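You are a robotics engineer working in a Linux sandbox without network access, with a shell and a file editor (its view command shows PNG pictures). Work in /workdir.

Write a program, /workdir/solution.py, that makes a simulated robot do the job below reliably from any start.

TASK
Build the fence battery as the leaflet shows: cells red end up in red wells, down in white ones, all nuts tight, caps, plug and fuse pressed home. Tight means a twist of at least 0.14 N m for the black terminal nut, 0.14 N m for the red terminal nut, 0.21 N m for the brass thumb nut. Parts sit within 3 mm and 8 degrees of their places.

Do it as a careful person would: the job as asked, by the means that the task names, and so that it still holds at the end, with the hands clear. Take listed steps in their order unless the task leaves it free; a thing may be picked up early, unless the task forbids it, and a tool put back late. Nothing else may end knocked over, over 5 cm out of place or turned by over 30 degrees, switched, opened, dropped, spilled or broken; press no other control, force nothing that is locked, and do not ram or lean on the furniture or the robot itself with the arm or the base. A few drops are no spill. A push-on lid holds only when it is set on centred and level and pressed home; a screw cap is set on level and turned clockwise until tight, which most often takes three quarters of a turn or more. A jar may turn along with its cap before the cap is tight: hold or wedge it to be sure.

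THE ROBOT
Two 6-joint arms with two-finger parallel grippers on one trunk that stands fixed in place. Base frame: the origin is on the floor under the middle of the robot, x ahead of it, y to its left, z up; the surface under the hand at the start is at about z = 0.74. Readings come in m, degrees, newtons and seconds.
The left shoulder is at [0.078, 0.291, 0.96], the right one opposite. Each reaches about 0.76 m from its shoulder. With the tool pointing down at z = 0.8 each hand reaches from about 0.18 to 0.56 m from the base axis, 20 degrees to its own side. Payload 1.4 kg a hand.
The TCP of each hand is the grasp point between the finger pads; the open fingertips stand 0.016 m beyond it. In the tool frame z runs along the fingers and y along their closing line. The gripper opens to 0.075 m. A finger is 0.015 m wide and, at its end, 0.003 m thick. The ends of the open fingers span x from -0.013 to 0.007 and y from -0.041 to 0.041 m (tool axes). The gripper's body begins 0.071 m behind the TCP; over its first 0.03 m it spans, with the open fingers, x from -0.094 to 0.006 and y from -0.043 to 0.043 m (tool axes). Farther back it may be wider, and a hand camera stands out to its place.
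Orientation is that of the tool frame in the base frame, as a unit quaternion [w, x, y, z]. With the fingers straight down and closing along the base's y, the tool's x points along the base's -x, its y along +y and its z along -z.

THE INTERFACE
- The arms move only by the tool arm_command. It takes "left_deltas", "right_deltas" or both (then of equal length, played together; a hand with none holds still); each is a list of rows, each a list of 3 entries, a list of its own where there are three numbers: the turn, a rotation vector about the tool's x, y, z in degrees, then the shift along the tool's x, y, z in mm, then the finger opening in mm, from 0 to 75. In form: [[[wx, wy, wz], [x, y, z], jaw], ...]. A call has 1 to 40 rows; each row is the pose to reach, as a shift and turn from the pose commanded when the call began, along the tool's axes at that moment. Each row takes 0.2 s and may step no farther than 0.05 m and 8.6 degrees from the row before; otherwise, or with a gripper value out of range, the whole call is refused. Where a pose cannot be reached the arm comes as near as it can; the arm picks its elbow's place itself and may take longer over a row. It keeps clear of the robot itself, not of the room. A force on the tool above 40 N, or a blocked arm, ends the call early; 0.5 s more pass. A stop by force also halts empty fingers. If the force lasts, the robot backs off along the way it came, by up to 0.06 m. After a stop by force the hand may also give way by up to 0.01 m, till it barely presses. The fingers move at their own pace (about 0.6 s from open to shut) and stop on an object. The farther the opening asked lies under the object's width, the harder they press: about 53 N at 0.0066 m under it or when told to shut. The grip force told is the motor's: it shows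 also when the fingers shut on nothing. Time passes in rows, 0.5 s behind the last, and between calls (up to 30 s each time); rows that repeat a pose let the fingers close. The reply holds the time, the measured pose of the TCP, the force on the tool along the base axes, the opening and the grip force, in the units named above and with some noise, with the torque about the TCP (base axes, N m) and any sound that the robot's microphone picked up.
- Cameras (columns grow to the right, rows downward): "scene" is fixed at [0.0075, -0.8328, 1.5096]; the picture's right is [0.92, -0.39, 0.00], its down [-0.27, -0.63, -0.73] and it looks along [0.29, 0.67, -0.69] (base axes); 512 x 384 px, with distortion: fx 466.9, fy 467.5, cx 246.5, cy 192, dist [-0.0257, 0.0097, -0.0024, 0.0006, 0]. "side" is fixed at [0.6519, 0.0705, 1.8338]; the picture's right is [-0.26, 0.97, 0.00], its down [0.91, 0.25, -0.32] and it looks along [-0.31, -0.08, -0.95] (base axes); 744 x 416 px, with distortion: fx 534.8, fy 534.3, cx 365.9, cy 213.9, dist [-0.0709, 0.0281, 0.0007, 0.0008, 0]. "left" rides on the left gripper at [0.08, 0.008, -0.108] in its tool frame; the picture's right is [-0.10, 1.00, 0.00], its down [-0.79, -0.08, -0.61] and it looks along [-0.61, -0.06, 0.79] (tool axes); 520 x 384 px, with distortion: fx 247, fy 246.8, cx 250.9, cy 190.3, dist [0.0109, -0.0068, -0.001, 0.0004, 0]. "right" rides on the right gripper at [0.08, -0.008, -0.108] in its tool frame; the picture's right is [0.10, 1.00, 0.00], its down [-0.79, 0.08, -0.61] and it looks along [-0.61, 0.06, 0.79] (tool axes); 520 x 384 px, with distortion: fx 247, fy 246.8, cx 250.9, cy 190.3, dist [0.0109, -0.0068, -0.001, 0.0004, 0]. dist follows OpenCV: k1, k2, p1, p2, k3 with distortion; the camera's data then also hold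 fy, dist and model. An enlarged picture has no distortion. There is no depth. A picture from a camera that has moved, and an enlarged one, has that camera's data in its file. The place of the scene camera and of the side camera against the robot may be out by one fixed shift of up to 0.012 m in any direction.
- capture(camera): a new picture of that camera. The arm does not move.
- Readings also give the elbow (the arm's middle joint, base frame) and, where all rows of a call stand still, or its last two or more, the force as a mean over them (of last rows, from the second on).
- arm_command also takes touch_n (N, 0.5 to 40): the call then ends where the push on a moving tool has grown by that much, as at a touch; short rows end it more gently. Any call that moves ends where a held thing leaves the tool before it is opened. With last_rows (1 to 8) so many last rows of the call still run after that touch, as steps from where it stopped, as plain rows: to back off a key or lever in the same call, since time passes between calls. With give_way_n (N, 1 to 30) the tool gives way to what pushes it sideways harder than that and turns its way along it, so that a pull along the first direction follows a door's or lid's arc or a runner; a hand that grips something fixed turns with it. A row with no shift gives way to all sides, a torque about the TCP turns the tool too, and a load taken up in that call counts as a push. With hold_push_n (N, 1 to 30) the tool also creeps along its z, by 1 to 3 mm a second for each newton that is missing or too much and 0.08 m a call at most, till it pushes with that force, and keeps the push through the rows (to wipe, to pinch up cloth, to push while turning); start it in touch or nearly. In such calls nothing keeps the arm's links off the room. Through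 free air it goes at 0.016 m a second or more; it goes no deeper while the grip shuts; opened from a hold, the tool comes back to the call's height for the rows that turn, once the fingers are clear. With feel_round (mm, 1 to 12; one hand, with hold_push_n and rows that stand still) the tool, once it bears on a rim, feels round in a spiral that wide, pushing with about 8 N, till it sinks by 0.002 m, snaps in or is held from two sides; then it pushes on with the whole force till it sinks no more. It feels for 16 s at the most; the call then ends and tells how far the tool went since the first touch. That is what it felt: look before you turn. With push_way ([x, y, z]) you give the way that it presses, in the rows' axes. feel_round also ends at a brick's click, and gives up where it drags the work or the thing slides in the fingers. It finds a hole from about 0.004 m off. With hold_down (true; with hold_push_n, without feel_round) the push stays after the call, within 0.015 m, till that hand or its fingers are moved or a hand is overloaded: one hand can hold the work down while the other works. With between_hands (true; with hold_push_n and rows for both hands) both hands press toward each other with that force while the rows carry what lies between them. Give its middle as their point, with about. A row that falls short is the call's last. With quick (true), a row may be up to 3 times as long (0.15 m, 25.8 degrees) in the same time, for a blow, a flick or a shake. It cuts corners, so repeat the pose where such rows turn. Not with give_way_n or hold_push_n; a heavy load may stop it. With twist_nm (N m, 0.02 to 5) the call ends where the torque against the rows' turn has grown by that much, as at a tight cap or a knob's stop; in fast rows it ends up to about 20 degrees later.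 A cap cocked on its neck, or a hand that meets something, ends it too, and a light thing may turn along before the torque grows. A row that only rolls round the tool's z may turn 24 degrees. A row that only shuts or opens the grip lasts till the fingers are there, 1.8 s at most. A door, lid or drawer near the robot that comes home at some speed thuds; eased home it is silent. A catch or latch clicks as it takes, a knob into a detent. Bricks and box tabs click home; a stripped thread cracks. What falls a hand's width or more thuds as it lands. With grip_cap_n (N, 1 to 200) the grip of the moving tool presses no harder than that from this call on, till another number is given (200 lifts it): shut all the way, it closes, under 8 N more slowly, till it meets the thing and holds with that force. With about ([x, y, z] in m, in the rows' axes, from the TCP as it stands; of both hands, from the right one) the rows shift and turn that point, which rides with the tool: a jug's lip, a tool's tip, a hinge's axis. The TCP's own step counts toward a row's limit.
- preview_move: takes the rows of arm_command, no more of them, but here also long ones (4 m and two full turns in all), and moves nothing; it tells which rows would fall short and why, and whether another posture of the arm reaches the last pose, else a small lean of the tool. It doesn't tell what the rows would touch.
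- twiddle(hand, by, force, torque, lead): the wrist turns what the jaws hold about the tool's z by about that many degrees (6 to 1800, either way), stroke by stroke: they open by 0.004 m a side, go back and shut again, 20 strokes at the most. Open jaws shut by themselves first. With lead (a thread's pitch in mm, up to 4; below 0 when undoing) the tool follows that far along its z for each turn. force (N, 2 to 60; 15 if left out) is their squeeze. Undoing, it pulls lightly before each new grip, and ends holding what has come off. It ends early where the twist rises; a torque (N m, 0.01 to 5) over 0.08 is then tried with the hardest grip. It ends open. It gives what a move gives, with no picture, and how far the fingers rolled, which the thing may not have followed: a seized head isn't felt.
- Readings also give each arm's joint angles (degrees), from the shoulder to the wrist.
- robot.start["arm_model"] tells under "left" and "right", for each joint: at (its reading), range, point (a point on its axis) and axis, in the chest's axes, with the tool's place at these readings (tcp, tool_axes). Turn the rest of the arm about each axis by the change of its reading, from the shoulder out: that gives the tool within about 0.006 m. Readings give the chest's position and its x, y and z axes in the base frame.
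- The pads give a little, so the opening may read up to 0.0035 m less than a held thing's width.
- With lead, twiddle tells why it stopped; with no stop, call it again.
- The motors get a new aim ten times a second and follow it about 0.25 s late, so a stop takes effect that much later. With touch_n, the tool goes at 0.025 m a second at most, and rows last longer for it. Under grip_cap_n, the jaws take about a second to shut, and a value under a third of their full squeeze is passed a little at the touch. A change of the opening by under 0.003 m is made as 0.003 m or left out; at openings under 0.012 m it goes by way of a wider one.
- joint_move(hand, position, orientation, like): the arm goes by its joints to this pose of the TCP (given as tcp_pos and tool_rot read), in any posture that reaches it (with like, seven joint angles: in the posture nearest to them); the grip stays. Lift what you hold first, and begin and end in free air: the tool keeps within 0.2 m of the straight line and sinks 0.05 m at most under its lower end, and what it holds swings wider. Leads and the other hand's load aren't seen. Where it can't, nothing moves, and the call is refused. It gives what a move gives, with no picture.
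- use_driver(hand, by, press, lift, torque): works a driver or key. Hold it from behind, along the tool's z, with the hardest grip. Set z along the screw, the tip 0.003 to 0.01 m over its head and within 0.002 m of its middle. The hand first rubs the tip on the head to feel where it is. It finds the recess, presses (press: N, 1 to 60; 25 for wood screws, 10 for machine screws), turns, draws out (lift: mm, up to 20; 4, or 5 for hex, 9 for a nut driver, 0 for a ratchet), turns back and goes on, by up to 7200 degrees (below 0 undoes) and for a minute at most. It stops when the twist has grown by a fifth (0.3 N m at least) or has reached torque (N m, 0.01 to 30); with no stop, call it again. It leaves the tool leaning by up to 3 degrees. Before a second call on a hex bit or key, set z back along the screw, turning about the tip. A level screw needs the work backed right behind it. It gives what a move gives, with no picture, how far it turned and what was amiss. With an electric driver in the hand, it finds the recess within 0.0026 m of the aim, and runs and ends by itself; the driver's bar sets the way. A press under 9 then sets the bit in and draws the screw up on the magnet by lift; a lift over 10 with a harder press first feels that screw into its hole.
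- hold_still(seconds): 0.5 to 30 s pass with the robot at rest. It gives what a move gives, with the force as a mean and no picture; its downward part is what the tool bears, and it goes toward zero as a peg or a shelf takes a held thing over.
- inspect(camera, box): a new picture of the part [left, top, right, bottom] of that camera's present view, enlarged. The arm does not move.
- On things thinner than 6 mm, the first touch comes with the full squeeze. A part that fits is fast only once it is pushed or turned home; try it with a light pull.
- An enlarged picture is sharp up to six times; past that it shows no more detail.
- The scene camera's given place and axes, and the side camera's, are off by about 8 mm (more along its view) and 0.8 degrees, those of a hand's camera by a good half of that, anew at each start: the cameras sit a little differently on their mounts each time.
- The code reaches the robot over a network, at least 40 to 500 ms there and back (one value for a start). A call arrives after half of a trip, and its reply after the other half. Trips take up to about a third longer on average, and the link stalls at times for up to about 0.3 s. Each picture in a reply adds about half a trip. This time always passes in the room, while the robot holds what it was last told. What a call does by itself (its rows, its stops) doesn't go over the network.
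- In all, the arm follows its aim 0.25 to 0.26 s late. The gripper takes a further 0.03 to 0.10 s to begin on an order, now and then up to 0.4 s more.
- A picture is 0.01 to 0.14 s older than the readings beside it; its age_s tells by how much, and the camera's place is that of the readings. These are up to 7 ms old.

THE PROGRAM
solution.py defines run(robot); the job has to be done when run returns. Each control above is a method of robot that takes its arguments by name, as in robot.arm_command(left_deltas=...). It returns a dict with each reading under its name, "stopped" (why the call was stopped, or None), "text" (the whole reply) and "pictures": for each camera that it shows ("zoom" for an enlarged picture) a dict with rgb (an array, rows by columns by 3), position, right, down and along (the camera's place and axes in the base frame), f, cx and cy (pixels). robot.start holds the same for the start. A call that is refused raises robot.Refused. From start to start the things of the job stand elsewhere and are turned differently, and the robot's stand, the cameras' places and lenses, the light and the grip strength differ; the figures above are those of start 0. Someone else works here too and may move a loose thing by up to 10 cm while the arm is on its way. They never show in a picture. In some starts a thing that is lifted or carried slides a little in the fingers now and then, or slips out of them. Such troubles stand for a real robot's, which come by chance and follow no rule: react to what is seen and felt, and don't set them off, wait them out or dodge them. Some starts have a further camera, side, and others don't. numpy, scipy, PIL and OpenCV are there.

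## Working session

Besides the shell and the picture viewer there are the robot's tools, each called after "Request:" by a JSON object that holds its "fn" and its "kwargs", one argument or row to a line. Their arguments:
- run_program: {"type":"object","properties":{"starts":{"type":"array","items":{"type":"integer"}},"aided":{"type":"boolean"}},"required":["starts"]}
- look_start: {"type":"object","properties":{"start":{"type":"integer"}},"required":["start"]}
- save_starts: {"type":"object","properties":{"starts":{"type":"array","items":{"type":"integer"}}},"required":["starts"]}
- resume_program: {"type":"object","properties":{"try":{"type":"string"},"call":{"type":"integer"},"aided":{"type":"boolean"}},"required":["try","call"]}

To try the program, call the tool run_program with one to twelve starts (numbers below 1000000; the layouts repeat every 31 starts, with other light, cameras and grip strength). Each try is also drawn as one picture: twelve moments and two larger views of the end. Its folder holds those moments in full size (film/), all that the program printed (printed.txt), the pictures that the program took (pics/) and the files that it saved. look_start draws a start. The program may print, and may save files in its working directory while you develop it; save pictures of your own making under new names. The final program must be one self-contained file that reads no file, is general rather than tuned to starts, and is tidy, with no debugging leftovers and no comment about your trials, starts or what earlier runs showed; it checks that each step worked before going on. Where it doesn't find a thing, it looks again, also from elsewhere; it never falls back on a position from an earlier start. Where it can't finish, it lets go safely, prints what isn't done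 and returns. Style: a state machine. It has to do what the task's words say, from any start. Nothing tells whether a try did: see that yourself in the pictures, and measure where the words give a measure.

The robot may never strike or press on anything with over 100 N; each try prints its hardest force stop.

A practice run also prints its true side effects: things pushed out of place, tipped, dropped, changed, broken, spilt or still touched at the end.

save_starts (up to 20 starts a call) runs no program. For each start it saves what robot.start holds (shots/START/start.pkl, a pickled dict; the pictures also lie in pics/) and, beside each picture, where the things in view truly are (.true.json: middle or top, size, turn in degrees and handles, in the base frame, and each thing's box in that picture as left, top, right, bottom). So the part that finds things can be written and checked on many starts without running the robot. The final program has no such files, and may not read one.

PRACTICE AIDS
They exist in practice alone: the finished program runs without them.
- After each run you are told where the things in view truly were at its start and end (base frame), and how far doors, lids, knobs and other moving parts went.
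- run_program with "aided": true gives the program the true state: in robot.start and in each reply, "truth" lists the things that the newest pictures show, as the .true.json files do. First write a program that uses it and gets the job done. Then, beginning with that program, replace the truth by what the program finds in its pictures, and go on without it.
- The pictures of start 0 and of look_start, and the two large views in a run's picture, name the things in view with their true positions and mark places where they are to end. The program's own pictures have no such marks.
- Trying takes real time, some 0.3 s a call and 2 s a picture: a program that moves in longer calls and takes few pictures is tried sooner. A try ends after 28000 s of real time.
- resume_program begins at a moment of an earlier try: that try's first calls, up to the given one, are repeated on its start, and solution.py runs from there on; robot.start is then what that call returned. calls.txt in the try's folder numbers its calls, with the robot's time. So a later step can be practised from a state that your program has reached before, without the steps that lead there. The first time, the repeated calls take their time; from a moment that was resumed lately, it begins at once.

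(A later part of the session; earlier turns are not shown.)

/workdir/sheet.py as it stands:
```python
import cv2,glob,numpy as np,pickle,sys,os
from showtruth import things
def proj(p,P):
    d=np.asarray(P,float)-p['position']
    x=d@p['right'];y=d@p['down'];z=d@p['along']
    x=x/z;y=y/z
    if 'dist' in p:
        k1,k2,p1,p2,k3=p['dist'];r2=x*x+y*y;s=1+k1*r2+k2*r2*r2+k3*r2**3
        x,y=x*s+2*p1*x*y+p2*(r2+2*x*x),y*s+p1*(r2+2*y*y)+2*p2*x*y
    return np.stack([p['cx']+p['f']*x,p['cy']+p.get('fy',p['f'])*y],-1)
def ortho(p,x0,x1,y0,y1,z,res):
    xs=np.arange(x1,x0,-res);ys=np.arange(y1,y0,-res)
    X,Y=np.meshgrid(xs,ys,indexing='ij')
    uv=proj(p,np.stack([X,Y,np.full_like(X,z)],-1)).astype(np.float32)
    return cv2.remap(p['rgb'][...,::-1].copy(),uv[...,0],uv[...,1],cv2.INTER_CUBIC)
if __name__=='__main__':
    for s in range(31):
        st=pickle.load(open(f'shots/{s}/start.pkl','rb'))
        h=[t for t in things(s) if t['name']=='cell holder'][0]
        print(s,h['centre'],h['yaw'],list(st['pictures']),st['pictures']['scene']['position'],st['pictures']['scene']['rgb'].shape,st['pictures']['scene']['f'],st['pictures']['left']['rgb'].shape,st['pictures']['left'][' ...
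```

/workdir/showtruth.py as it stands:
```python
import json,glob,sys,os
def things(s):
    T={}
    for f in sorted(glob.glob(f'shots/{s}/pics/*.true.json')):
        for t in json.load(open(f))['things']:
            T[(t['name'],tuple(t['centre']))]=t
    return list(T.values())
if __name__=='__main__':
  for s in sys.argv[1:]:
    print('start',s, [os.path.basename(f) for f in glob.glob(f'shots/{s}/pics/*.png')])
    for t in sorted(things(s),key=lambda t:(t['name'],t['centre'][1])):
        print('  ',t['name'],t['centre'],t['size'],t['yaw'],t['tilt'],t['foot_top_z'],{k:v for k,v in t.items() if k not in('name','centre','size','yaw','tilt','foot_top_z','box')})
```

View /workdir/v/s0.png

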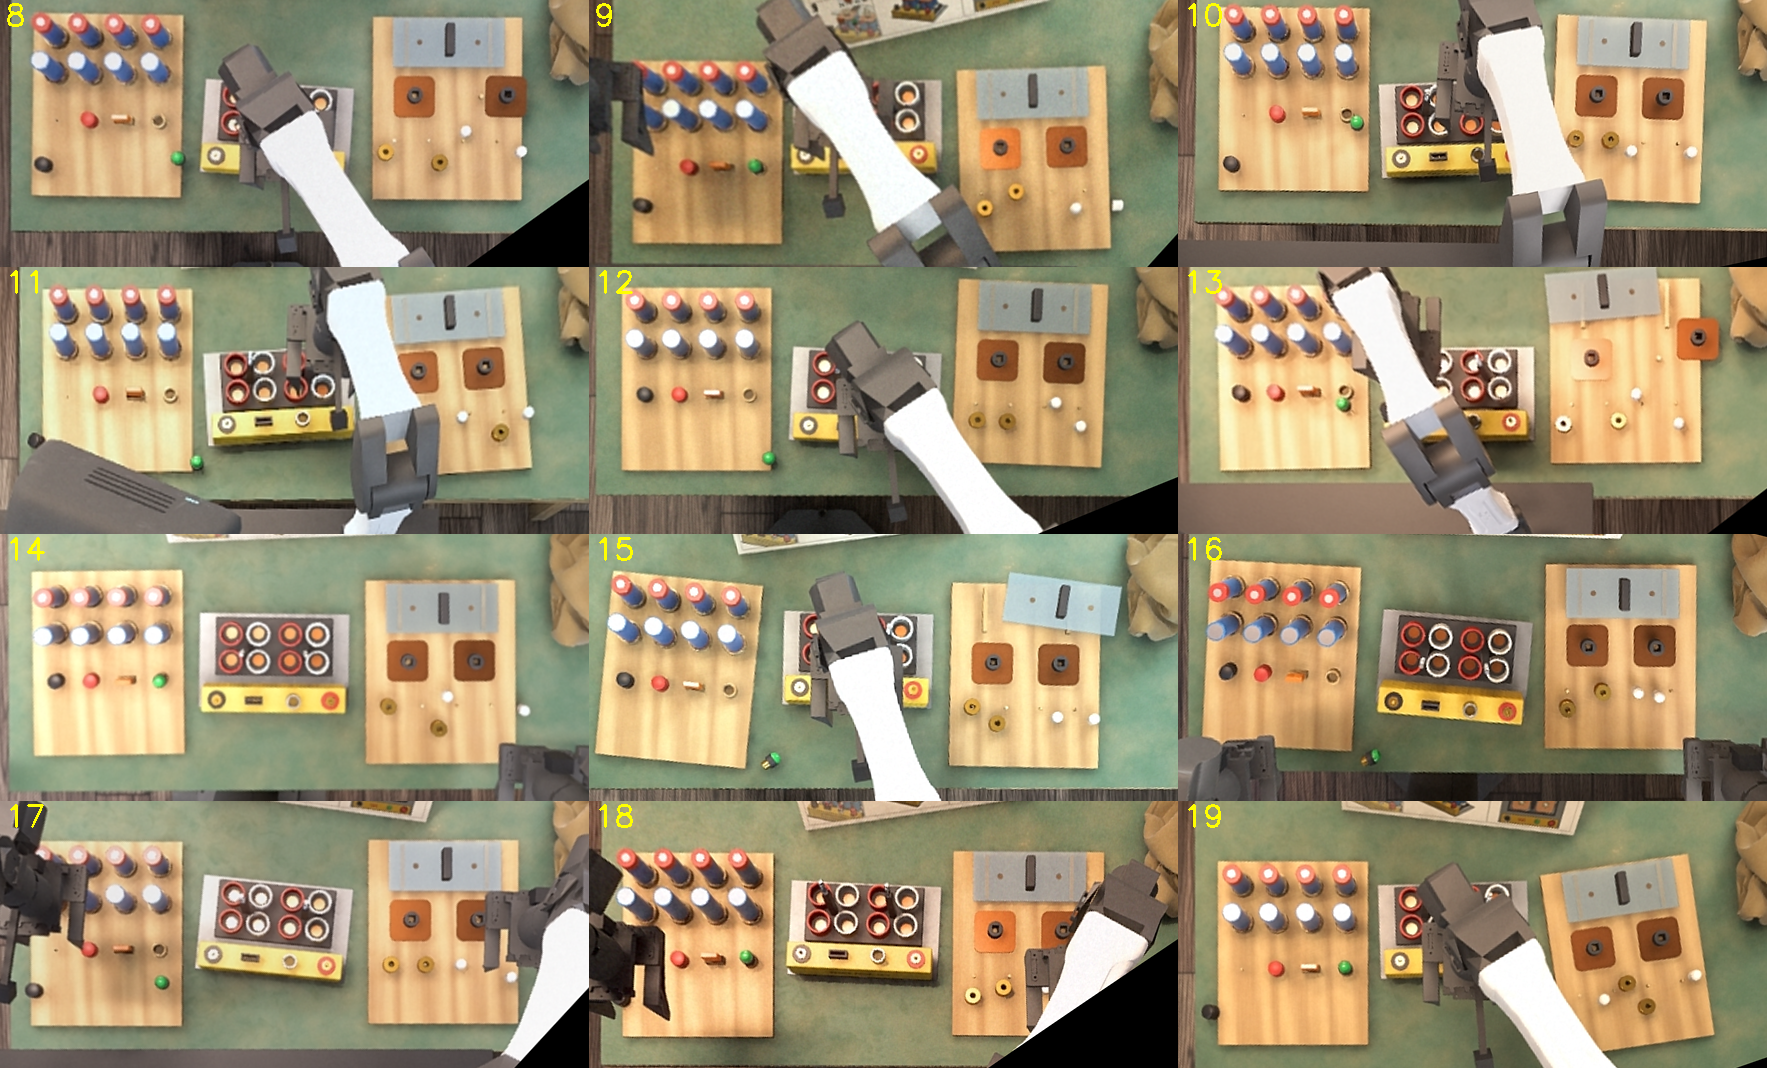

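View /workdir/v/s1.png

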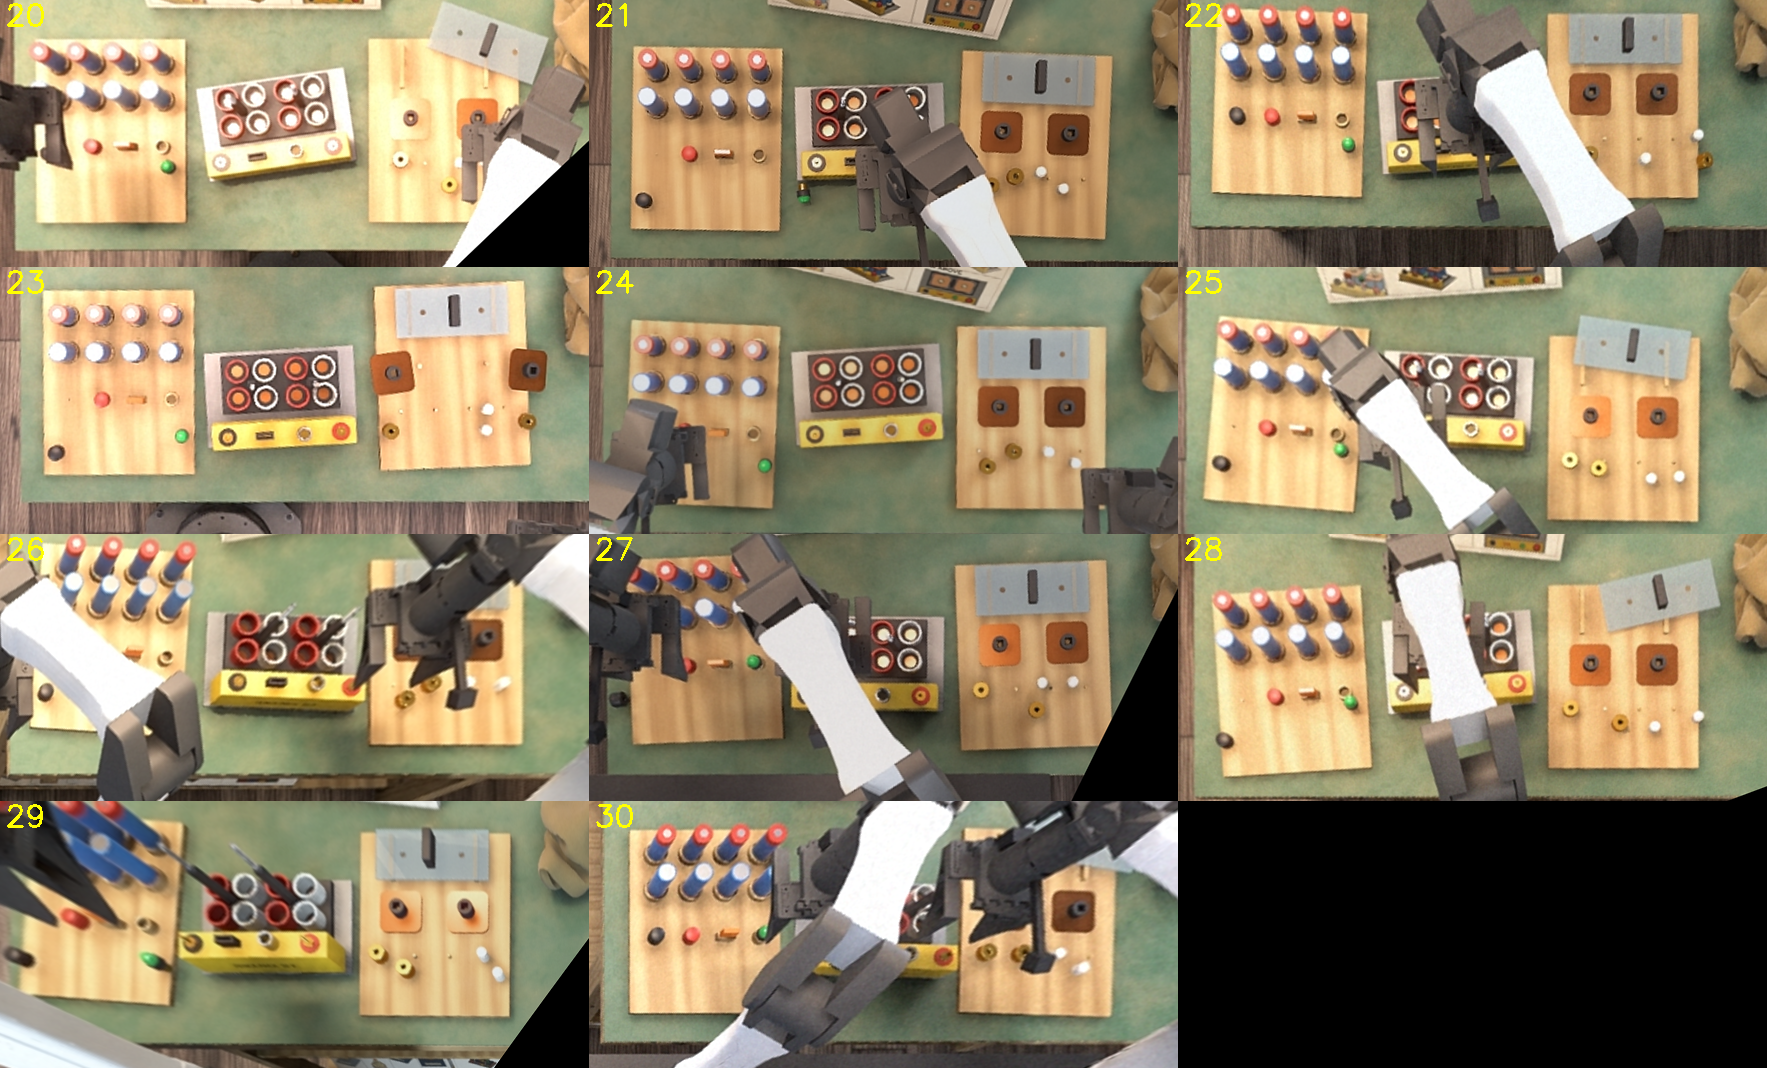

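```bash
cd /workdir; cat > solution.py <<'E'
import numpy as np, os, time, sys
from scipy.spatial.transform import Rotation as Rot
def run(robot):
    print(os.getcwd(), os.listdir('.'), os.path.exists('/workdir/sheet.py'), os.cpu_count(), [a for a in dir(robot) if not a.startswith('_')])
    t=time.time()
    r=robot.arm_command(left_deltas=[[[0,0,0],[0,0,20],75],[[0,0,0],[0,0,40],75]])
    print(time.time()-t, list(r), list(r['pictures'])); print(r['text'])
    t=time.time()
    r=robot.hold_still(seconds=1)
    print(time.time()-t, list(r), list(r['pictures'])); print(r['text'])
    t=time.time()
    r=robot.capture(camera='left')
    print(time.time()-t, list(r), list(r['pictures'])); print(r['text'])
    t=time.time()
    r=robot.inspect(camera='left',box=[130,100,390,292])
    print(time.time()-t, list(r), list(r['pictures'])); print(r['text'])
    t=time.time()
    r=robot.preview_move(left_deltas=[[[0,0,0],[-200,0,100],75],[[0,0,0],[-400,0,100],75]])
    print(time.time()-t, list(r)); print(r['text'])
    for k in range(3):
        t=time.time()
        r=robot.arm_command(left_deltas=[[[0,0,0],[0,0,0],30]]*20)
        print(time.time()-t, r['time'], r['left_tcp_pos'])
E
```

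```text
(no output)
```

Request:
{"fn": "run_program", "kwargs": {
  "starts": [0]
}}

```text
start 0: the program ran to its end; ended at 18 s after 8 calls; force stops 0; side effects: none; picture: runs/004_start0/film.png
truly, at the start (base frame, m): cell holder middle [0.402, -0.072, 0.806], turned -92.0 degrees; lithium cell middle [0.493, 0.124, 0.784], turned -90.0 degrees; lithium cell middle [0.428, 0.124, 0.784], turned 90.0 degrees; lithium cell middle [0.493, 0.186, 0.784], turned -90.0 degrees; lithium cell middle [0.428, 0.186, 0.784], turned 90.0 degrees; lithium cell middle [0.493, 0.248, 0.784], turned -90.0 degrees; lithium cell middle [0.428, 0.248, 0.784], turned 90.0 degrees; lithium cell middle [0.493, 0.31, 0.784], turned -90.0 degrees; lithium cell middle [0.428, 0.31, 0.784], turned 90.0 degrees; copper link plate middle [0.396, -0.312, 0.757], turned -87.0 degrees; copper link plate middle [0.37, -0.523, 0.755], turned -162.0 degrees; clear terminal guard middle [0.493, -0.368, 0.769], turned -87.0 degrees; black terminal nut middle [0.276, 0.323, 0.759], turned -156.0 degrees; red terminal nut middle [0.343, 0.248, 0.759], turned -90.0 degrees; brass thumb nut middle [0.306, -0.261, 0.756], turned 15.0 degrees; white stud cap middle [0.32, -0.404, 0.758], turned -87.0 degrees
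truly, at the end (base frame, m): cell holder middle [0.402, -0.072, 0.806], turned -92.0 degrees; lithium cell middle [0.493, 0.124, 0.784], turned -90.0 degrees; lithium cell middle [0.428, 0.124, 0.784], turned 90.0 degrees; lithium cell middle [0.493, 0.186, 0.784], turned -90.0 degrees; lithium cell middle [0.428, 0.186, 0.784], turned 90.0 degrees; lithium cell middle [0.493, 0.248, 0.784], turned -90.0 degrees; lithium cell middle [0.428, 0.248, 0.784], turned 90.0 degrees; lithium cell middle [0.493, 0.31, 0.784], turned -90.0 degrees; lithium cell middle [0.428, 0.31, 0.784], turned 90.0 degrees; copper link plate middle [0.396, -0.312, 0.757], turned -87.0 degrees; copper link plate middle [0.37, -0.523, 0.755], turned -162.0 degrees; clear terminal guard middle [0.493, -0.368, 0.769], turned -87.0 degrees; black terminal nut middle [0.276, 0.323, 0.759], turned -156.0 degrees; red terminal nut middle [0.343, 0.248, 0.759], turned -90.0 degrees; brass thumb nut middle [0.306, -0.261, 0.756], turned 15.0 degrees; white stud cap middle [0.32, -0.404, 0.758], turned -87.0 degrees
7, 0.003, 1.0, 0.002]
left_force: [2.6, -0.4, 1.3]
left_ft_torque: [-0.01, 0.04, 0.0]
left_opening: 0.075
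left_gripper_force: 0.0
left_joint angles: [27.5, 10.8, 0.0, 91.7, 79.3, 89.3, 27.2]
left_elbow: [0.1209, 0.2679, 1.2189]
right_tcp_pos: [0.2546, -0.0876, 1.0142]
right_tool_rot: [-0.007, -0.007, 1.0, 0.002]
right_force: [0.0, -0.1, 0.2]
right_ft_torque: [0.0, -0.04, 0.03]
right_opening: 0.075
right_gripper_force: 0.1
right_joint angles: [41.4, 11.4, 0.0, 84.4, 84.8, 89.3, 40.6]
right_elbow: [0.114, -0.252, 1.2189]
left joints allow a turn about the tool's z of: [150.0, -90.0]
chest position: [0.0, -0.0, 0.9602]
chest axes: [[1.0, 0.0, 0.0], [0.0, 1.0, 0.0], [0.0, 0.0, 1.0]]
0.6509082317352295 ['stopped', 'text', 'time', 'left_tcp_pos', 'left_tool_rot', 'left_force', 'left_mean force', 'left_ft_torque', 'left_opening', 'left_gripper_force', 'left_joint angles', 'left_elbow', 'right_tcp_pos', 'right_tool_rot', 'right_force', 'right_mean force', 'right_ft_torque', 'right_opening', 'right_gripper_force', 'right_joint angles', 'right_elbow', 'chest position', 'chest axes', 'pictures'] []
time: 2.8
left_tcp_pos: [0.297, 0.1514, 0.9855]
left_tool_rot: [-0.01, 0.003, 1.0, -0.002]
left_force: [2.7, -0.5, 0.3]
left_mean force: [2.2, -1.03, 0.72]
left_ft_torque: [0.03, 0.02, 0.0]
left_opening: 0.075
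left_gripper_force: 0.2
left_joint angles: [27.5, 10.8, 0.0, 91.7, 78.4, 89.3, 27.2]
left_elbow: [0.1209, 0.2679, 1.2189]
right_tcp_pos: [0.2546, -0.0876, 1.0142]
right_tool_rot: [-0.007, -0.007, 1.0, 0.002]
right_force: [-0.9, 0.3, 0.0]
right_mean force: [-0.17, 0.12, -0.02]
right_ft_torque: [-0.01, -0.01, 0.03]
right_opening: 0.075
right_gripper_force: 0.0
right_joint angles: [41.4, 11.4, 0.0, 84.3, 84.8, 89.3, 40.6]
right_elbow: [0.114, -0.252, 1.2189]
chest position: [0.0, -0.0, 0.9602]
chest axes: [[1.0, 0.0, 0.0], [0.0, 1.0, 0.0], [0.0, 0.0, 1.0]]
0.6363420486450195 ['stopped', 'text', 'taken', 'pictures'] ['left']
taken
0.5510101318359375 ['stopped', 'text', '2.01 times; it has an f, cx and cy of its own', 'pictures'] ['zoom']
2.01 times; it has an f, cx and cy of its own
0.19051265716552734 ['stopped', 'text', 'left hand would fall short', 'pictures']
left hand would fall short: row 2 (row 2: joint 4 at its end (1 is at the shoulder); short by 0.199 m and 0.0 degrees; no clear posture reaches the last pose from here)
1.935640573501587 8.6 [0.297, 0.1512, 0.9853]
1.9779813289642334 13.3 [0.2969, 0.1512, 0.9852]
1.7273154258728027 18.0 [0.2967, 0.1513, 0.9851]
```

```bash
cd /workdir; cat runs/*/printed.txt | tail -n +23 | cut -c1-400; ls runs/004*/ runs/004*/pics
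```

```text
/workdir/runs/004_start0 ['.link', 'solution.py', 'printed.txt', 'pics'] True 2 ['Refused', 'start']
0.5129399299621582 ['stopped', 'text', 'time', 'left_tcp_pos', 'left_tool_rot', 'left_force', 'left_ft_torque', 'left_opening', 'left_gripper_force', 'left_joint angles', 'left_elbow', 'right_tcp_pos', 'right_tool_rot', 'right_force', 'right_ft_torque', 'right_opening', 'right_gripper_force', 'right_joint angles', 'right_elbow', "left joints allow a turn about the tool's z of", 'chest position', '
time: 1.0
left_tcp_pos: [0.2935, 0.1531, 0.9864]
left_tool_rot: [-0.017, 0.003, 1.0, 0.002]
left_force: [2.6, -0.4, 1.3]
left_ft_torque: [-0.01, 0.04, 0.0]
left_opening: 0.075
left_gripper_force: 0.0
left_joint angles: [27.5, 10.8, 0.0, 91.7, 79.3, 89.3, 27.2]
left_elbow: [0.1209, 0.2679, 1.2189]
right_tcp_pos: [0.2546, -0.0876, 1.0142]
right_tool_rot: [-0.007, -0.007, 1.0, 0.002]
right_force: [0.0, -0.1, 0.2]
right_ft_torque: [0.0, -0.04, 0.03]
right_opening: 0.075
right_gripper_force: 0.1
right_joint angles: [41.4, 11.4, 0.0, 84.4, 84.8, 89.3, 40.6]
right_elbow: [0.114, -0.252, 1.2189]
left joints allow a turn about the tool's z of: [150.0, -90.0]
chest position: [0.0, -0.0, 0.9602]
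chest axes: [[1.0, 0.0, 0.0], [0.0, 1.0, 0.0], [0.0, 0.0, 1.0]]
0.6509082317352295 ['stopped', 'text', 'time', 'left_tcp_pos', 'left_tool_rot', 'left_force', 'left_mean force', 'left_ft_torque', 'left_opening', 'left_gripper_force', 'left_joint angles', 'left_elbow', 'right_tcp_pos', 'right_tool_rot', 'right_force', 'right_mean force', 'right_ft_torque', 'right_opening', 'right_gripper_force', 'right_joint angles', 'right_elbow', 'chest position', 'chest axes'
time: 2.8
left_tcp_pos: [0.297, 0.1514, 0.9855]
left_tool_rot: [-0.01, 0.003, 1.0, -0.002]
left_force: [2.7, -0.5, 0.3]
left_mean force: [2.2, -1.03, 0.72]
left_ft_torque: [0.03, 0.02, 0.0]
left_opening: 0.075
left_gripper_force: 0.2
left_joint angles: [27.5, 10.8, 0.0, 91.7, 78.4, 89.3, 27.2]
left_elbow: [0.1209, 0.2679, 1.2189]
right_tcp_pos: [0.2546, -0.0876, 1.0142]
right_tool_rot: [-0.007, -0.007, 1.0, 0.002]
right_force: [-0.9, 0.3, 0.0]
right_mean force: [-0.17, 0.12, -0.02]
right_ft_torque: [-0.01, -0.01, 0.03]
right_opening: 0.075
right_gripper_force: 0.0
right_joint angles: [41.4, 11.4, 0.0, 84.3, 84.8, 89.3, 40.6]
right_elbow: [0.114, -0.252, 1.2189]
chest position: [0.0, -0.0, 0.9602]
chest axes: [[1.0, 0.0, 0.0], [0.0, 1.0, 0.0], [0.0, 0.0, 1.0]]
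0.6363420486450195 ['stopped', 'text', 'taken', 'pictures'] ['left']
taken
0.5510101318359375 ['stopped', 'text', '2.01 times; it has an f, cx and cy of its own', 'pictures'] ['zoom']
2.01 times; it has an f, cx and cy of its own
0.19051265716552734 ['stopped', 'text', 'left hand would fall short', 'pictures']
left hand would fall short: row 2 (row 2: joint 4 at its end (1 is at the shoulder); short by 0.199 m and 0.0 degrees; no clear posture reaches the last pose from here)
1.935640573501587 8.6 [0.297, 0.1512, 0.9853]
1.9779813289642334 13.3 [0.2969, 0.1512, 0.9852]
1.7273154258728027 18.0 [0.2967, 0.1513, 0.9851]
runs/004_start0/:
calls.txt
film
film.png
pics
printed.txt
solution.py

runs/004_start0/pics:
000_left.json
000_left.png
000_right.json
000_right.png
000_scene.json
000_scene.png
000_side.json
000_side.png
003_left.json
003_left.png
004_zoom.json
004_zoom.png
```

```bash
cd /workdir; mkdir -p dev; cat > dev/kin.py <<'E'
import numpy as np, pickle
from scipy.spatial.transform import Rotation as Rot
IDX=[0,1,3,4,5,6]
def rv(v): return Rot.from_rotvec(v).as_matrix()
def logR(R): return Rot.from_matrix(R).as_rotvec()
def quat(q): return Rot.from_quat([q[1],q[2],q[3],q[0]]).as_matrix()
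DOWN=np.diag([-1.,1,-1])
def ori(yaw=0,tilt=0,lean=0):
    return rv([0,0,np.radians(yaw)])@rv([0,-np.radians(tilt),0])@rv([np.radians(lean),0,0])@DOWN
class Kin:
    def __init__(s,start,hand):
        m=start['arm_model'][hand]; c=np.array(start['chest position'])
        s.q0=np.radians(np.array(m['at'])[IDX]); s.lim=np.radians(np.array(m['range'])[IDX])
        s.pt=np.array(m['point'])[IDX]+c; a=np.array(m['axis'])[IDX]; s.ax=a/np.linalg.norm(a,axis=1)[:,None]
        s.p0=np.array(m['tcp'])+c; s.R0=Rot.from_matrix(np.array(m['tool_axes']).T).as_matrix()
    def fk(s,q,jac=False):
        R=np.eye(3);t=np.zeros(3);A=[];P=[]
        for i in range(6):
            A.append(R@s.ax[i]);P.append(R@s.pt[i]+t)
            Ri=rv(s.ax[i]*(q[i]-s.q0[i])); t=t+R@(s.pt[i]-Ri@s.pt[i]); R=R@Ri
        p=R@s.p0+t;R=R@s.R0
        if not jac: return p,R
        A=np.array(A);P=np.array(P)
        return p,R,np.vstack([np.cross(A,p-P).T,A.T])
    def ik(s,p,R,q=None,n=40):
        q=np.array(s.q0 if q is None else q,float)
        W=np.array([1,1,1,.2,.2,.2])
        for i in range(n):
            pp,RR,J=s.fk(q,True); e=np.r_[p-pp,logR(R@RR.T)]*W
            if np.linalg.norm(e)<1e-6: break
            J=J*W[:,None]; d=np.linalg.solve(J.T@J+1e-5*np.eye(6),J.T@e); d*=min(1,.4/np.abs(d).max())
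            q=np.clip(q+d,s.lim[:,0],s.lim[:,1])
        return q,np.linalg.norm(e)
E
cat > dev/reach.py <<'E'
import sys; sys.path[:0]=['/workdir','/workdir/dev']
from kin import *
st=pickle.load(open('/workdir/shots/0/start.pkl','rb'))
k=Kin(st,'left')
print(k.fk(k.q0))
np.set_printoptions(precision=1,suppress=True,linewidth=200)
for z in (0.76,0.81,0.88,0.93):
  print('z',z)
  for tilt in (-20,-10,0,10,20,30,40,50):
    ok=[]
    for r in np.arange(0.1,0.8,0.01):
        q,e=k.ik(np.array([0.06+r,0.3,z]),ori(0,tilt))
        if e<1e-4 and (q>k.lim[:,0]+.02).all() and (q<k.lim[:,1]-.02).all(): ok.append((r,q))
    print('  tilt',tilt,'r',round(ok[0][0],2),round(ok[-1][0],2),np.degrees(ok[0][1]),np.degrees(ok[-1][1]))
from showtruth import things
for s in range(31):
    T=things(s); h=[t for t in T if t['name']=='cell holder'][0]; c=np.array([t['centre'][:2] for t in T if t['name']=='lithium cell'])
    g=[t['centre'][:2] for t in T if 'guard' in t['name']]
    L=np.array([.06,.3]);R=np.array([.06,-.3]);hc=np.array(h['centre'][:2])
    d=lambda a,b:np.round(np.linalg.norm(np.array(a)-b,axis=-1)*100).astype(int)
    W=[hc+[x,y] for x in(0,.05) for y in(.08,.03,-.03,-.08)]
    print(s,'cellsL',d(c,L).min(),d(c,L).max(),'cellsR',d(c,R).min(),d(c,R).max(),'wellsL',d(W,L).min(),d(W,L).max(),'wellsR',d(W,R).min(),d(W,R).max(),'guardR',d(g,R),'redtermL',d(hc+[-.06,-.1],L),'blacktermL',d(hc+[-.06,.1],L),'rednutR',d([t['centre'][:2] for t in T if 'red t' in t['name']],R))
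E
python3 dev/reach.py
```

```text
(array([0.2963, 0.1522, 1.027 ]), array([[-0.99995572,  0.00596519, -0.00727881],
       [ 0.00603516,  0.99993543, -0.00962849],
       [ 0.0072209 , -0.00967199, -0.99992715]]))
z 0.76
  tilt -20 r 0.1 0.4 [ -0.   23.3 147.3  29.4  90.    0. ] [-0.  76.4 39.1 84.5 90.   0. ]
  tilt -10 r 0.1 0.44 [ -0.   12.8 156.   21.2  90.    0. ] [-0.  75.5 36.8 77.7 90.   0. ]
  tilt 0 r 0.1 0.49 [ -0.    1.7 164.7  13.7  90.    0. ] [-0.  82.7 19.7 77.7 90.   0. ]
  tilt 10 r 0.1 0.53 [ -0.  -10.9 173.2   7.7  90.    0. ] [-0.  79.3 25.6 65.1 90.   0. ]
  tilt 20 r 0.15 0.57 [ -0.   -6.8 172.1  -5.2  90.    0. ] [-0.  77.3 30.5 52.3 90.   0. ]
  tilt 30 r 0.19 0.61 [ -0.   -1.3 173.2 -21.9  90.    0. ] [-0.  77.1 33.2 39.7 90.   0. ]
  tilt 40 r 0.24 0.65 [ -0.   10.8 171.6 -42.4  90.    0. ] [-0.  79.5 32.5 28.  90.   0. ]
  tilt 50 r 0.27 0.69 [ -0.   24.9 172.7 -67.6  90.    0. ] [-0.  86.5 23.6 19.9 90.   0. ]
z 0.81
  tilt -20 r 0.1 0.38 [ -0.   10.6 145.3  44.2  90.    0. ] [-0.  64.  52.3 83.6 90.   0. ]
  tilt -10 r 0.1 0.43 [ -0.   -1.4 152.4  39.   90.    0. ] [-0.  67.4 41.4 81.1 90.   0. ]
  tilt 0 r 0.1 0.48 [ -0.  -14.6 159.3  35.2  90.    0. ] [-0.  72.7 28.5 78.8 90.   0. ]
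  tilt 10 r 0.1 0.52 [ -0.  -29.9 166.   33.9  90.    0. ] [-0.  70.9 31.1 68.  90.   0. ]
  tilt 20 r 0.1 0.56 [  0.  -48.9 171.9  37.1  90.    0. ] [-0.  69.3 35.1 55.6 90.   0. ]
  tilt 30 r 0.15 0.61 [  0.  -41.6 173.1  18.4  90.    0. ] [-0.  76.1 24.  50.  90.   0. ]
  tilt 40 r 0.21 0.65 [ -0.  -24.4 173.2  -8.7  90.    0. ] [-0.  76.8 26.6 36.6 90.   0. ]
  tilt 50 r 0.26 0.69 [ -0.   -6.8 173.3 -36.5  90.    0. ] [-0.  83.  19.5 27.5 90.   0. ]
z 0.88
  tilt -20 r 0.1 0.34 [ -0.   -2.3 138.   64.3  90.    0. ] [-0.  47.8 66.6 85.6 90.   0. ]
  tilt -10 r 0.1 0.4 [ -0.  -13.8 142.8  61.   90.    0. ] [-0.  53.8 51.7 84.6 90.   0. ]
  tilt 0 r 0.1 0.46 [ -0.  -26.1 147.7  58.5  90.    0. ] [-0.  62.8 31.9 85.3 90.   0. ]
  tilt 10 r 0.1 0.5 [ -0.  -39.4 152.3  57.1  90.    0. ] [-0.  61.7 33.3 75.1 90.   0. ]
  tilt 20 r 0.1 0.55 [  0.  -53.8 156.5  57.3  90.    0. ] [-0.  67.7 22.2 70.1 90.   0. ]
  tilt 30 r 0.1 0.59 [  0.  -69.6 160.1  59.5  90.    0. ] [-0.  64.5 31.  54.5 90.   0. ]
  tilt 40 r 0.11 0.63 [  0.  -83.1 163.4  59.7  90.    0. ] [-0.  64.1 35.8 40.1 90.   0. ]
  tilt 50 r 0.15 0.68 [  0.  -85.1 169.1  46.1  90.    0. ] [-0.  75.2 19.4 35.4 90.   0. ]
z 0.93
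  tilt -20 r 0.1 0.28 [ -0.   -7.7 130.2  77.5  90.    0. ] [-0.  30.9 83.4 85.7 90.   0. ]
  tilt -10 r 0.1 0.36 [ -0.  -18.  133.7  74.3  90.    0. ] [-0.  40.9 63.  86.1 90.   0. ]
  tilt 0 r 0.1 0.43 [ -0.  -28.8 137.4  71.4  90.    0. ] [-0.  51.2 42.4 86.4 90.   0. ]
  tilt 10 r 0.1 0.48 [ -0.  -40.2 141.1  69.   90.    0. ] [-0.  55.6 33.2 81.2 90.   0. ]
  tilt 20 r 0.1 0.53 [  0.  -52.1 144.8  67.3  90.    0. ] [-0.  60.9 23.8 75.3 90.   0. ]
  tilt 30 r 0.1 0.57 [  0.  -64.7 148.3  66.4  90.    0. ] [-0.  57.4 33.2 59.4 90.   0. ]
  tilt 40 r 0.1 0.62 [  0.  -78.1 151.5  66.6  90.    0. ] [-0.  62.6 27.2 50.2 90.   0. ]
  tilt 50 r 0.12 0.66 [  0.  -86.7 156.   60.8  90.    0. ] [-0.  62.7 32.6 34.7 90.   0. ]
0 cellsL 37 47 cellsR 56 75 wellsL 45 60 wellsR 37 50 guardR [44] redtermL 55 blacktermL 39 rednutR [62]
1 cellsL 39 52 cellsR 50 68 wellsL 50 66 wellsR 30 40 guardR [51] redtermL 63 blacktermL 45 rednutR [54]
2 cellsL 52 60 cellsR 66 84 wellsL 56 70 wellsR 49 60 guardR [64] redtermL 64 blacktermL 50 rednutR [70]
3 cellsL 52 60 cellsR 70 88 wellsL 51 64 wellsR 48 60 guardR [58] redtermL 58 blacktermL 45 rednutR [74]
4 cellsL 47 56 cellsR 67 85 wellsL 51 64 wellsR 47 59 guardR [56] redtermL 58 blacktermL 45 rednutR [70]
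5 cellsL 38 51 cellsR 49 67 wellsL 48 64 wellsR 26 37 guardR [46] redtermL 61 blacktermL 43 rednutR [53]
6 cellsL 38 48 cellsR 56 75 wellsL 43 59 wellsR 33 46 guardR [44] redtermL 55 blacktermL 38 rednutR [62]
7 cellsL 48 60 cellsR 57 74 wellsL 58 73 wellsR 42 51 guardR [56] redtermL 68 blacktermL 52 rednutR [59]
8 cellsL 48 57 cellsR 64 82 wellsL 49 64 wellsR 40 52 guardR [54] redtermL 58 blacktermL 43 rednutR [68]
9 cellsL 37 47 cellsR 56 75 wellsL 46 61 wellsR 39 52 guardR [42] redtermL 56 blacktermL 40 rednutR [62]
10 cellsL 45 59 cellsR 51 67 wellsL 55 71 wellsR 32 40 guardR [53] redtermL 67 blacktermL 50 rednutR [52]
11 cellsL 43 56 cellsR 53 70 wellsL 52 67 wellsR 34 44 guardR [50] redtermL 64 blacktermL 46 rednutR [56]
12 cellsL 46 56 cellsR 62 80 wellsL 49 64 wellsR 40 52 guardR [54] redtermL 58 blacktermL 43 rednutR [66]
13 cellsL 38 52 cellsR 48 66 wellsL 50 66 wellsR 28 38 guardR [48] redtermL 63 blacktermL 45 rednutR [52]
14 cellsL 44 53 cellsR 61 79 wellsL 49 63 wellsR 41 53 guardR [48] redtermL 58 blacktermL 43 rednutR [65]
15 cellsL 48 59 cellsR 56 74 wellsL 60 75 wellsR 43 52 guardR [59] redtermL 70 blacktermL 54 rednutR [60]
16 cellsL 42 49 cellsR 63 82 wellsL 43 57 wellsR 40 53 guardR [48] redtermL 52 blacktermL 37 rednutR [69]
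17 cellsL 36 46 cellsR 56 75 wellsL 43 59 wellsR 35 48 guardR [44] redtermL 54 blacktermL 38 rednutR [62]
18 cellsL 47 58 cellsR 60 77 wellsL 56 71 wellsR 45 55 guardR [55] redtermL 65 blacktermL 50 rednutR [63]
19 cellsL 42 53 cellsR 56 74 wellsL 53 68 wellsR 42 52 guardR [49] redtermL 62 blacktermL 47 rednutR [60]
20 cellsL 42 51 cellsR 60 78 wellsL 48 62 wellsR 40 52 guardR [54] redtermL 57 blacktermL 42 rednutR [64]
21 cellsL 47 58 cellsR 60 78 wellsL 55 69 wellsR 44 54 guardR [54] redtermL 64 blacktermL 49 rednutR [63]
22 cellsL 49 60 cellsR 57 74 wellsL 55 71 wellsR 39 48 guardR [56] redtermL 66 blacktermL 50 rednutR [59]
23 cellsL 52 63 cellsR 64 81 wellsL 56 70 wellsR 45 55 guardR [60] redtermL 64 blacktermL 50 rednutR [66]
24 cellsL 42 52 cellsR 59 78 wellsL 51 65 wellsR 43 54 guardR [48] redtermL 59 blacktermL 45 rednutR [64]
25 cellsL 40 51 cellsR 53 71 wellsL 51 66 wellsR 37 47 guardR [47] redtermL 62 blacktermL 45 rednutR [58]
26 cellsL 50 58 cellsR 64 82 wellsL 50 65 wellsR 42 54 guardR [53] redtermL 59 blacktermL 44 rednutR [68]
27 cellsL 38 50 cellsR 54 72 wellsL 46 61 wellsR 31 43 guardR [44] redtermL 58 blacktermL 40 rednutR [58]
28 cellsL 43 58 cellsR 50 66 wellsL 60 76 wellsR 39 46 guardR [58] redtermL 72 blacktermL 55 rednutR [51]
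29 cellsL 50 60 cellsR 61 79 wellsL 55 70 wellsR 42 52 guardR [54] redtermL 65 blacktermL 49 rednutR [65]
30 cellsL 42 53 cellsR 56 74 wellsL 49 65 wellsR 36 47 guardR [54] redtermL 60 blacktermL 44 rednutR [60]
```

```bash
cd /workdir; cat > dev/lab.py <<'E'
import sys; sys.path[:0]=['/workdir','/workdir/dev']
from kin import *
np.set_printoptions(precision=2,suppress=True,linewidth=200)
class Lab:
    def __init__(s,robot):
        s.r=robot; s.last=robot.start; s.log=[]; s.pics=[]
        s.kin={h:Kin(robot.start,h) for h in('left','right')}
        s.cmd={h:s.read(h) for h in s.kin}; s.jaw={h:75 for h in s.kin}
    def read(s,h): return np.array(s.last[h+'_tcp_pos']),quat(s.last[h+'_tool_rot'])
    def q(s,h): return np.radians(np.array(s.last[h+'_joint angles'])[IDX])
    def send(s,h,poses,jaw=None,**kw):
        if jaw is not None: s.jaw[h]=jaw
        for i in range(0,len(poses),40):
            p0,R0=s.cmd[h]; ch=poses[i:i+40]
            rows=[[np.degrees(logR(R0.T@R)).tolist(),(R0.T@(p-p0)*1000).tolist(),s.jaw[h]] for p,R in ch]
            s.last=s.r.arm_command(**{h+'_deltas':rows},**kw); s.cmd[h]=ch[-1]
            if s.last['stopped']: print('STOPPED',s.last['stopped'])
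        return s.last
    def path(s,h,p,R,step=.04,ang=8,a=None):
        p0,R0=a or s.cmd[h]; w=logR(R@R0.T); p=np.asarray(p,float)
        n=int(max(1,np.ceil(np.linalg.norm(p-p0)/step),np.ceil(np.degrees(np.linalg.norm(w))/ang)))
        return [(p0+(p-p0)*k/n,rv(w*k/n)@R0) for k in range(1,n+1)]
    def go(s,h,p,R,jaw=None,hold=2,**kw):
        P=s.path(h,p,R); return s.send(h,P+[P[-1]]*hold,jaw,**kw)
    def shot(s,h,box=None,tag=''):
        r=s.r.capture(camera=h) if box is None else s.r.inspect(camera=h,box=box)
        p=dict(list(r['pictures'].values())[0]); p.update(cam=h,box=box,tag=tag,read={k:v for k,v in s.last.items() if k not in('pictures','text','truth')},cmd=s.cmd.get(h),truth=r.get('truth'))
        s.pics.append(p); return p
    def save(s):
        st={k:v for k,v in s.r.start.items()}
        pickle.dump(dict(pics=s.pics,log=s.log,start=st),open('data.pkl','wb'))
E
cat > solution.py <<'E'
import sys; sys.path[:0]=['/workdir/dev']
from lab import *
def run(robot):
    L=Lab(robot); h='right'
    L.go('left',[.25,.4,.97],ori(0,0))
    p=np.array([.42,-.1,.92]);R=ori(30,10)
    def show(tag):
        pr,Rr=L.read(h); qc,e=L.kin[h].ik(*L.cmd[h],L.q(h))
        print(tag,'cmd',(L.cmd[h][0]-p)*1000,'read',(pr-p)*1000,np.degrees(logR(Rr@R.T)),'dq',np.degrees(L.q(h)-qc),'F',L.last[h+'_force'],'fk',(L.kin[h].fk(L.q(h))[0]-pr)*1000)
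    L.go(h,p,R,hold=0); show('arrive')
    for k in range(3):
        L.last=robot.hold_still(seconds=1); show('wait')
    for ax in range(3):
        for d in (1,2,3,4,6,8,7,6,5,4,2,0,-2,0):
            L.go(h,p+np.eye(3)[ax]*d/1000,R,hold=2); show('ax%d'%ax)
    for d in ([50,0,0],[-50,0,0],[0,50,0],[0,-50,0],[0,0,50]):
        L.go(h,p+np.array(d)/1000,R,hold=0); L.go(h,p,R,hold=3); show('from %s'%d)
        L.last=robot.hold_still(seconds=2); show('wait')
E
```

```text
(no output)
```

Request:
{"fn": "run_program", "kwargs": {
  "starts": [0]
}}

```text
start 0: the program ran to its end; ended at 92 s after 62 calls; force stops 0; side effects: none; picture: runs/005_start0/film.png
truly, at the start (base frame, m): cell holder middle [0.402, -0.072, 0.806], turned -92.0 degrees; lithium cell middle [0.493, 0.124, 0.784], turned -90.0 degrees; lithium cell middle [0.428, 0.124, 0.784], turned 90.0 degrees; lithium cell middle [0.493, 0.186, 0.784], turned -90.0 degrees; lithium cell middle [0.428, 0.186, 0.784], turned 90.0 degrees; lithium cell middle [0.493, 0.248, 0.784], turned -90.0 degrees; lithium cell middle [0.428, 0.248, 0.784], turned 90.0 degrees; lithium cell middle [0.493, 0.31, 0.784], turned -90.0 degrees; lithium cell middle [0.428, 0.31, 0.784], turned 90.0 degrees; copper link plate middle [0.396, -0.312, 0.757], turned -87.0 degrees; copper link plate middle [0.37, -0.523, 0.755], turned -162.0 degrees; clear terminal guard middle [0.493, -0.368, 0.769], turned -87.0 degrees; black terminal nut middle [0.276, 0.323, 0.759], turned -156.0 degrees; red terminal nut middle [0.343, 0.248, 0.759], turned -90.0 degrees; brass thumb nut middle [0.306, -0.261, 0.756], turned 15.0 degrees; white stud cap middle [0.32, -0.404, 0.758], turned -87.0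 degrees
truly, at the end (base frame, m): cell holder middle [0.402, -0.072, 0.806], turned -92.0 degrees; lithium cell middle [0.493, 0.124, 0.784], turned -90.0 degrees; lithium cell middle [0.428, 0.124, 0.784], turned 90.0 degrees; lithium cell middle [0.493, 0.186, 0.784], turned -90.0 degrees; lithium cell middle [0.428, 0.186, 0.784], turned 90.0 degrees; lithium cell middle [0.493, 0.248, 0.784], turned -90.0 degrees; lithium cell middle [0.428, 0.248, 0.784], turned 90.0 degrees; lithium cell middle [0.493, 0.31, 0.784], turned -90.0 degrees; lithium cell middle [0.428, 0.31, 0.784], turned 90.0 degrees; copper link plate middle [0.396, -0.312, 0.757], turned -87.0 degrees; copper link plate middle [0.37, -0.523, 0.755], turned -162.0 degrees; clear terminal guard middle [0.493, -0.368, 0.769], turned -87.0 degrees; black terminal nut middle [0.276, 0.323, 0.759], turned -156.0 degrees; red terminal nut middle [0.343, 0.248, 0.759], turned -90.0 degrees; brass thumb nut middle [0.306, -0.261, 0.756], turned 15.0 degrees; white stud cap middle [0.32, -0.404, 0.758], turned -87.0 degrees
x2 cmd [0. 0. 6.] read [-2.4 -1.4  0. ] [-0.64  0.93 -0.37] dq [ 0.01  0.5   0.53 -0.03  0.16  0.3 ] F [-0.5, -0.7, -1.4] fk [ 0.21 -0.01  0.26]
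ax2 cmd [0. 0. 5.] read [-2.4 -1.4  0.1] [-0.62  0.82 -0.27] dq [0.01 0.49 0.32 0.19 0.16 0.3 ] F [-1.1, 0.0, -1.0] fk [ 0.21 -0.01  0.16]
ax2 cmd [0. 0. 4.] read [-2.4 -1.4  0.1] [-0.62  0.82 -0.27] dq [0.01 0.48 0.12 0.41 0.16 0.3 ] F [-0.4, 1.5, -0.7] fk [ 0.21 -0.01  0.16]
ax2 cmd [0. 0. 2.] read [-2.3 -1.4  0.1] [-0.62  0.82 -0.27] dq [ 0.01  0.45 -0.29  0.85  0.16  0.3 ] F [0.9, 0.9, 0.8] fk [ 0.11 -0.01  0.16]
ax2 cmd [0. 0. 0.] read [-0.7 -0.6 -0.1] [-0.41  0.51 -0.35] dq [ 0.01  0.41 -0.59  0.78  0.16  0.3 ] F [1.5, 0.4, 0.8] fk [-0.03  0.01 -0.11]
ax2 cmd [ 0.  0. -2.] read [ 0.3 -0.3 -0.9] [-0.21  0.21 -0.34] dq [ 0.01  0.27 -0.69  0.72  0.16  0.3 ] F [2.1, 0.8, 1.5] fk [-0.3   0.11  0.04]
ax2 cmd [0. 0. 0.] read [ 0.2 -0.1 -0.9] [-0.21  0.21 -0.34] dq [ 0.01  0.31 -0.39  0.28  0.16  0.3 ] F [0.0, 0.9, 0.4] fk [0.2  0.13 0.47]
from [50, 0, 0] cmd [0. 0. 0.] read [-0.3 -1.8 -4.2] [-0.83  0.98  0.34] dq [-0.09  1.01 -0.69  0.88  0.16 -0.5 ] F [3.1, 1.2, 1.1] fk [-0.13 -0.15  0.34]
wait cmd [0. 0. 0.] read [-0.4 -1.8 -4.2] [-0.83  0.98  0.34] dq [-0.09  1.01 -0.69  0.88  0.16 -0.5 ] F [3.6, 1.6, 0.0] fk [-0.03 -0.15  0.34]
from [-50, 0, 0] cmd [0. 0. 0.] read [-3.6 -0.3  2.2] [ 0.34 -0.47 -0.44] dq [ 0.21 -1.39  1.71 -0.82  0.16  0.7 ] F [-4.5, -2.1, -0.5] fk [-0.16 -0.   -0.25]
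wait cmd [0. 0. 0.] read [-3.5 -0.2  2.3] [ 0.34 -0.47 -0.44] dq [ 0.21 -1.39  1.61 -0.82  0.16  0.7 ] F [-3.1, -2.0, -0.2] fk [0.14 0.12 0.09]
from [0, 50, 0] cmd [0. 0. 0.] read [ 0.5 -1.5 -7.6] [-0.89  1.11 -0.75] dq [-0.09  1.61 -0.79  0.58  0.26  0.6 ] F [4.1, 2.2, 0.3] fk [-0.11  0.64  0.03]
wait cmd [0. 0. 0.] read [ 0.4 -1.5 -7.6] [-0.89  1.11 -0.75] dq [-0.09  1.51 -0.69  0.58  0.26  0.5 ] F [2.9, 1.8, 0.8] fk [-0.3   0.39  0.29]
from [0, -50, 0] cmd [0. 0. 0.] read [-1.6  0.6  2.4] [ 0.48 -0.45  0.52] dq [ 0.11 -0.89  0.91 -0.52 -0.24 -0.4 ] F [-3.4, -1.2, -1.6] fk [-0.15 -0.23 -0.33]
wait cmd [0. 0. 0.] read [-1.4  0.7  2.5] [ 0.48 -0.45  0.52] dq [ 0.11 -0.89  0.81 -0.52 -0.24 -0.4 ] F [-3.2, -1.4, -0.7] fk [ 0.05 -0.11  0.01]
from [0, 0, 50] cmd [0. 0. 0.] read [-2.7 -1.   3.2] [ 0.3  -0.15  0.4 ] dq [ 0.01 -0.99  0.71 -0.02 -0.24 -0.4 ] F [0.9, -0.4, 0.7] fk [0.29 0.18 0.43]
wait cmd [0. 0. 0.] read [-2.8 -1.   3. ] [ 0.27 -0.04  0.41] dq [ 0.01 -0.99  0.81 -0.02 -0.24 -0.4 ] F [0.5, -0.5, 1.3] fk [-0.01 -0.04  0.19]
```

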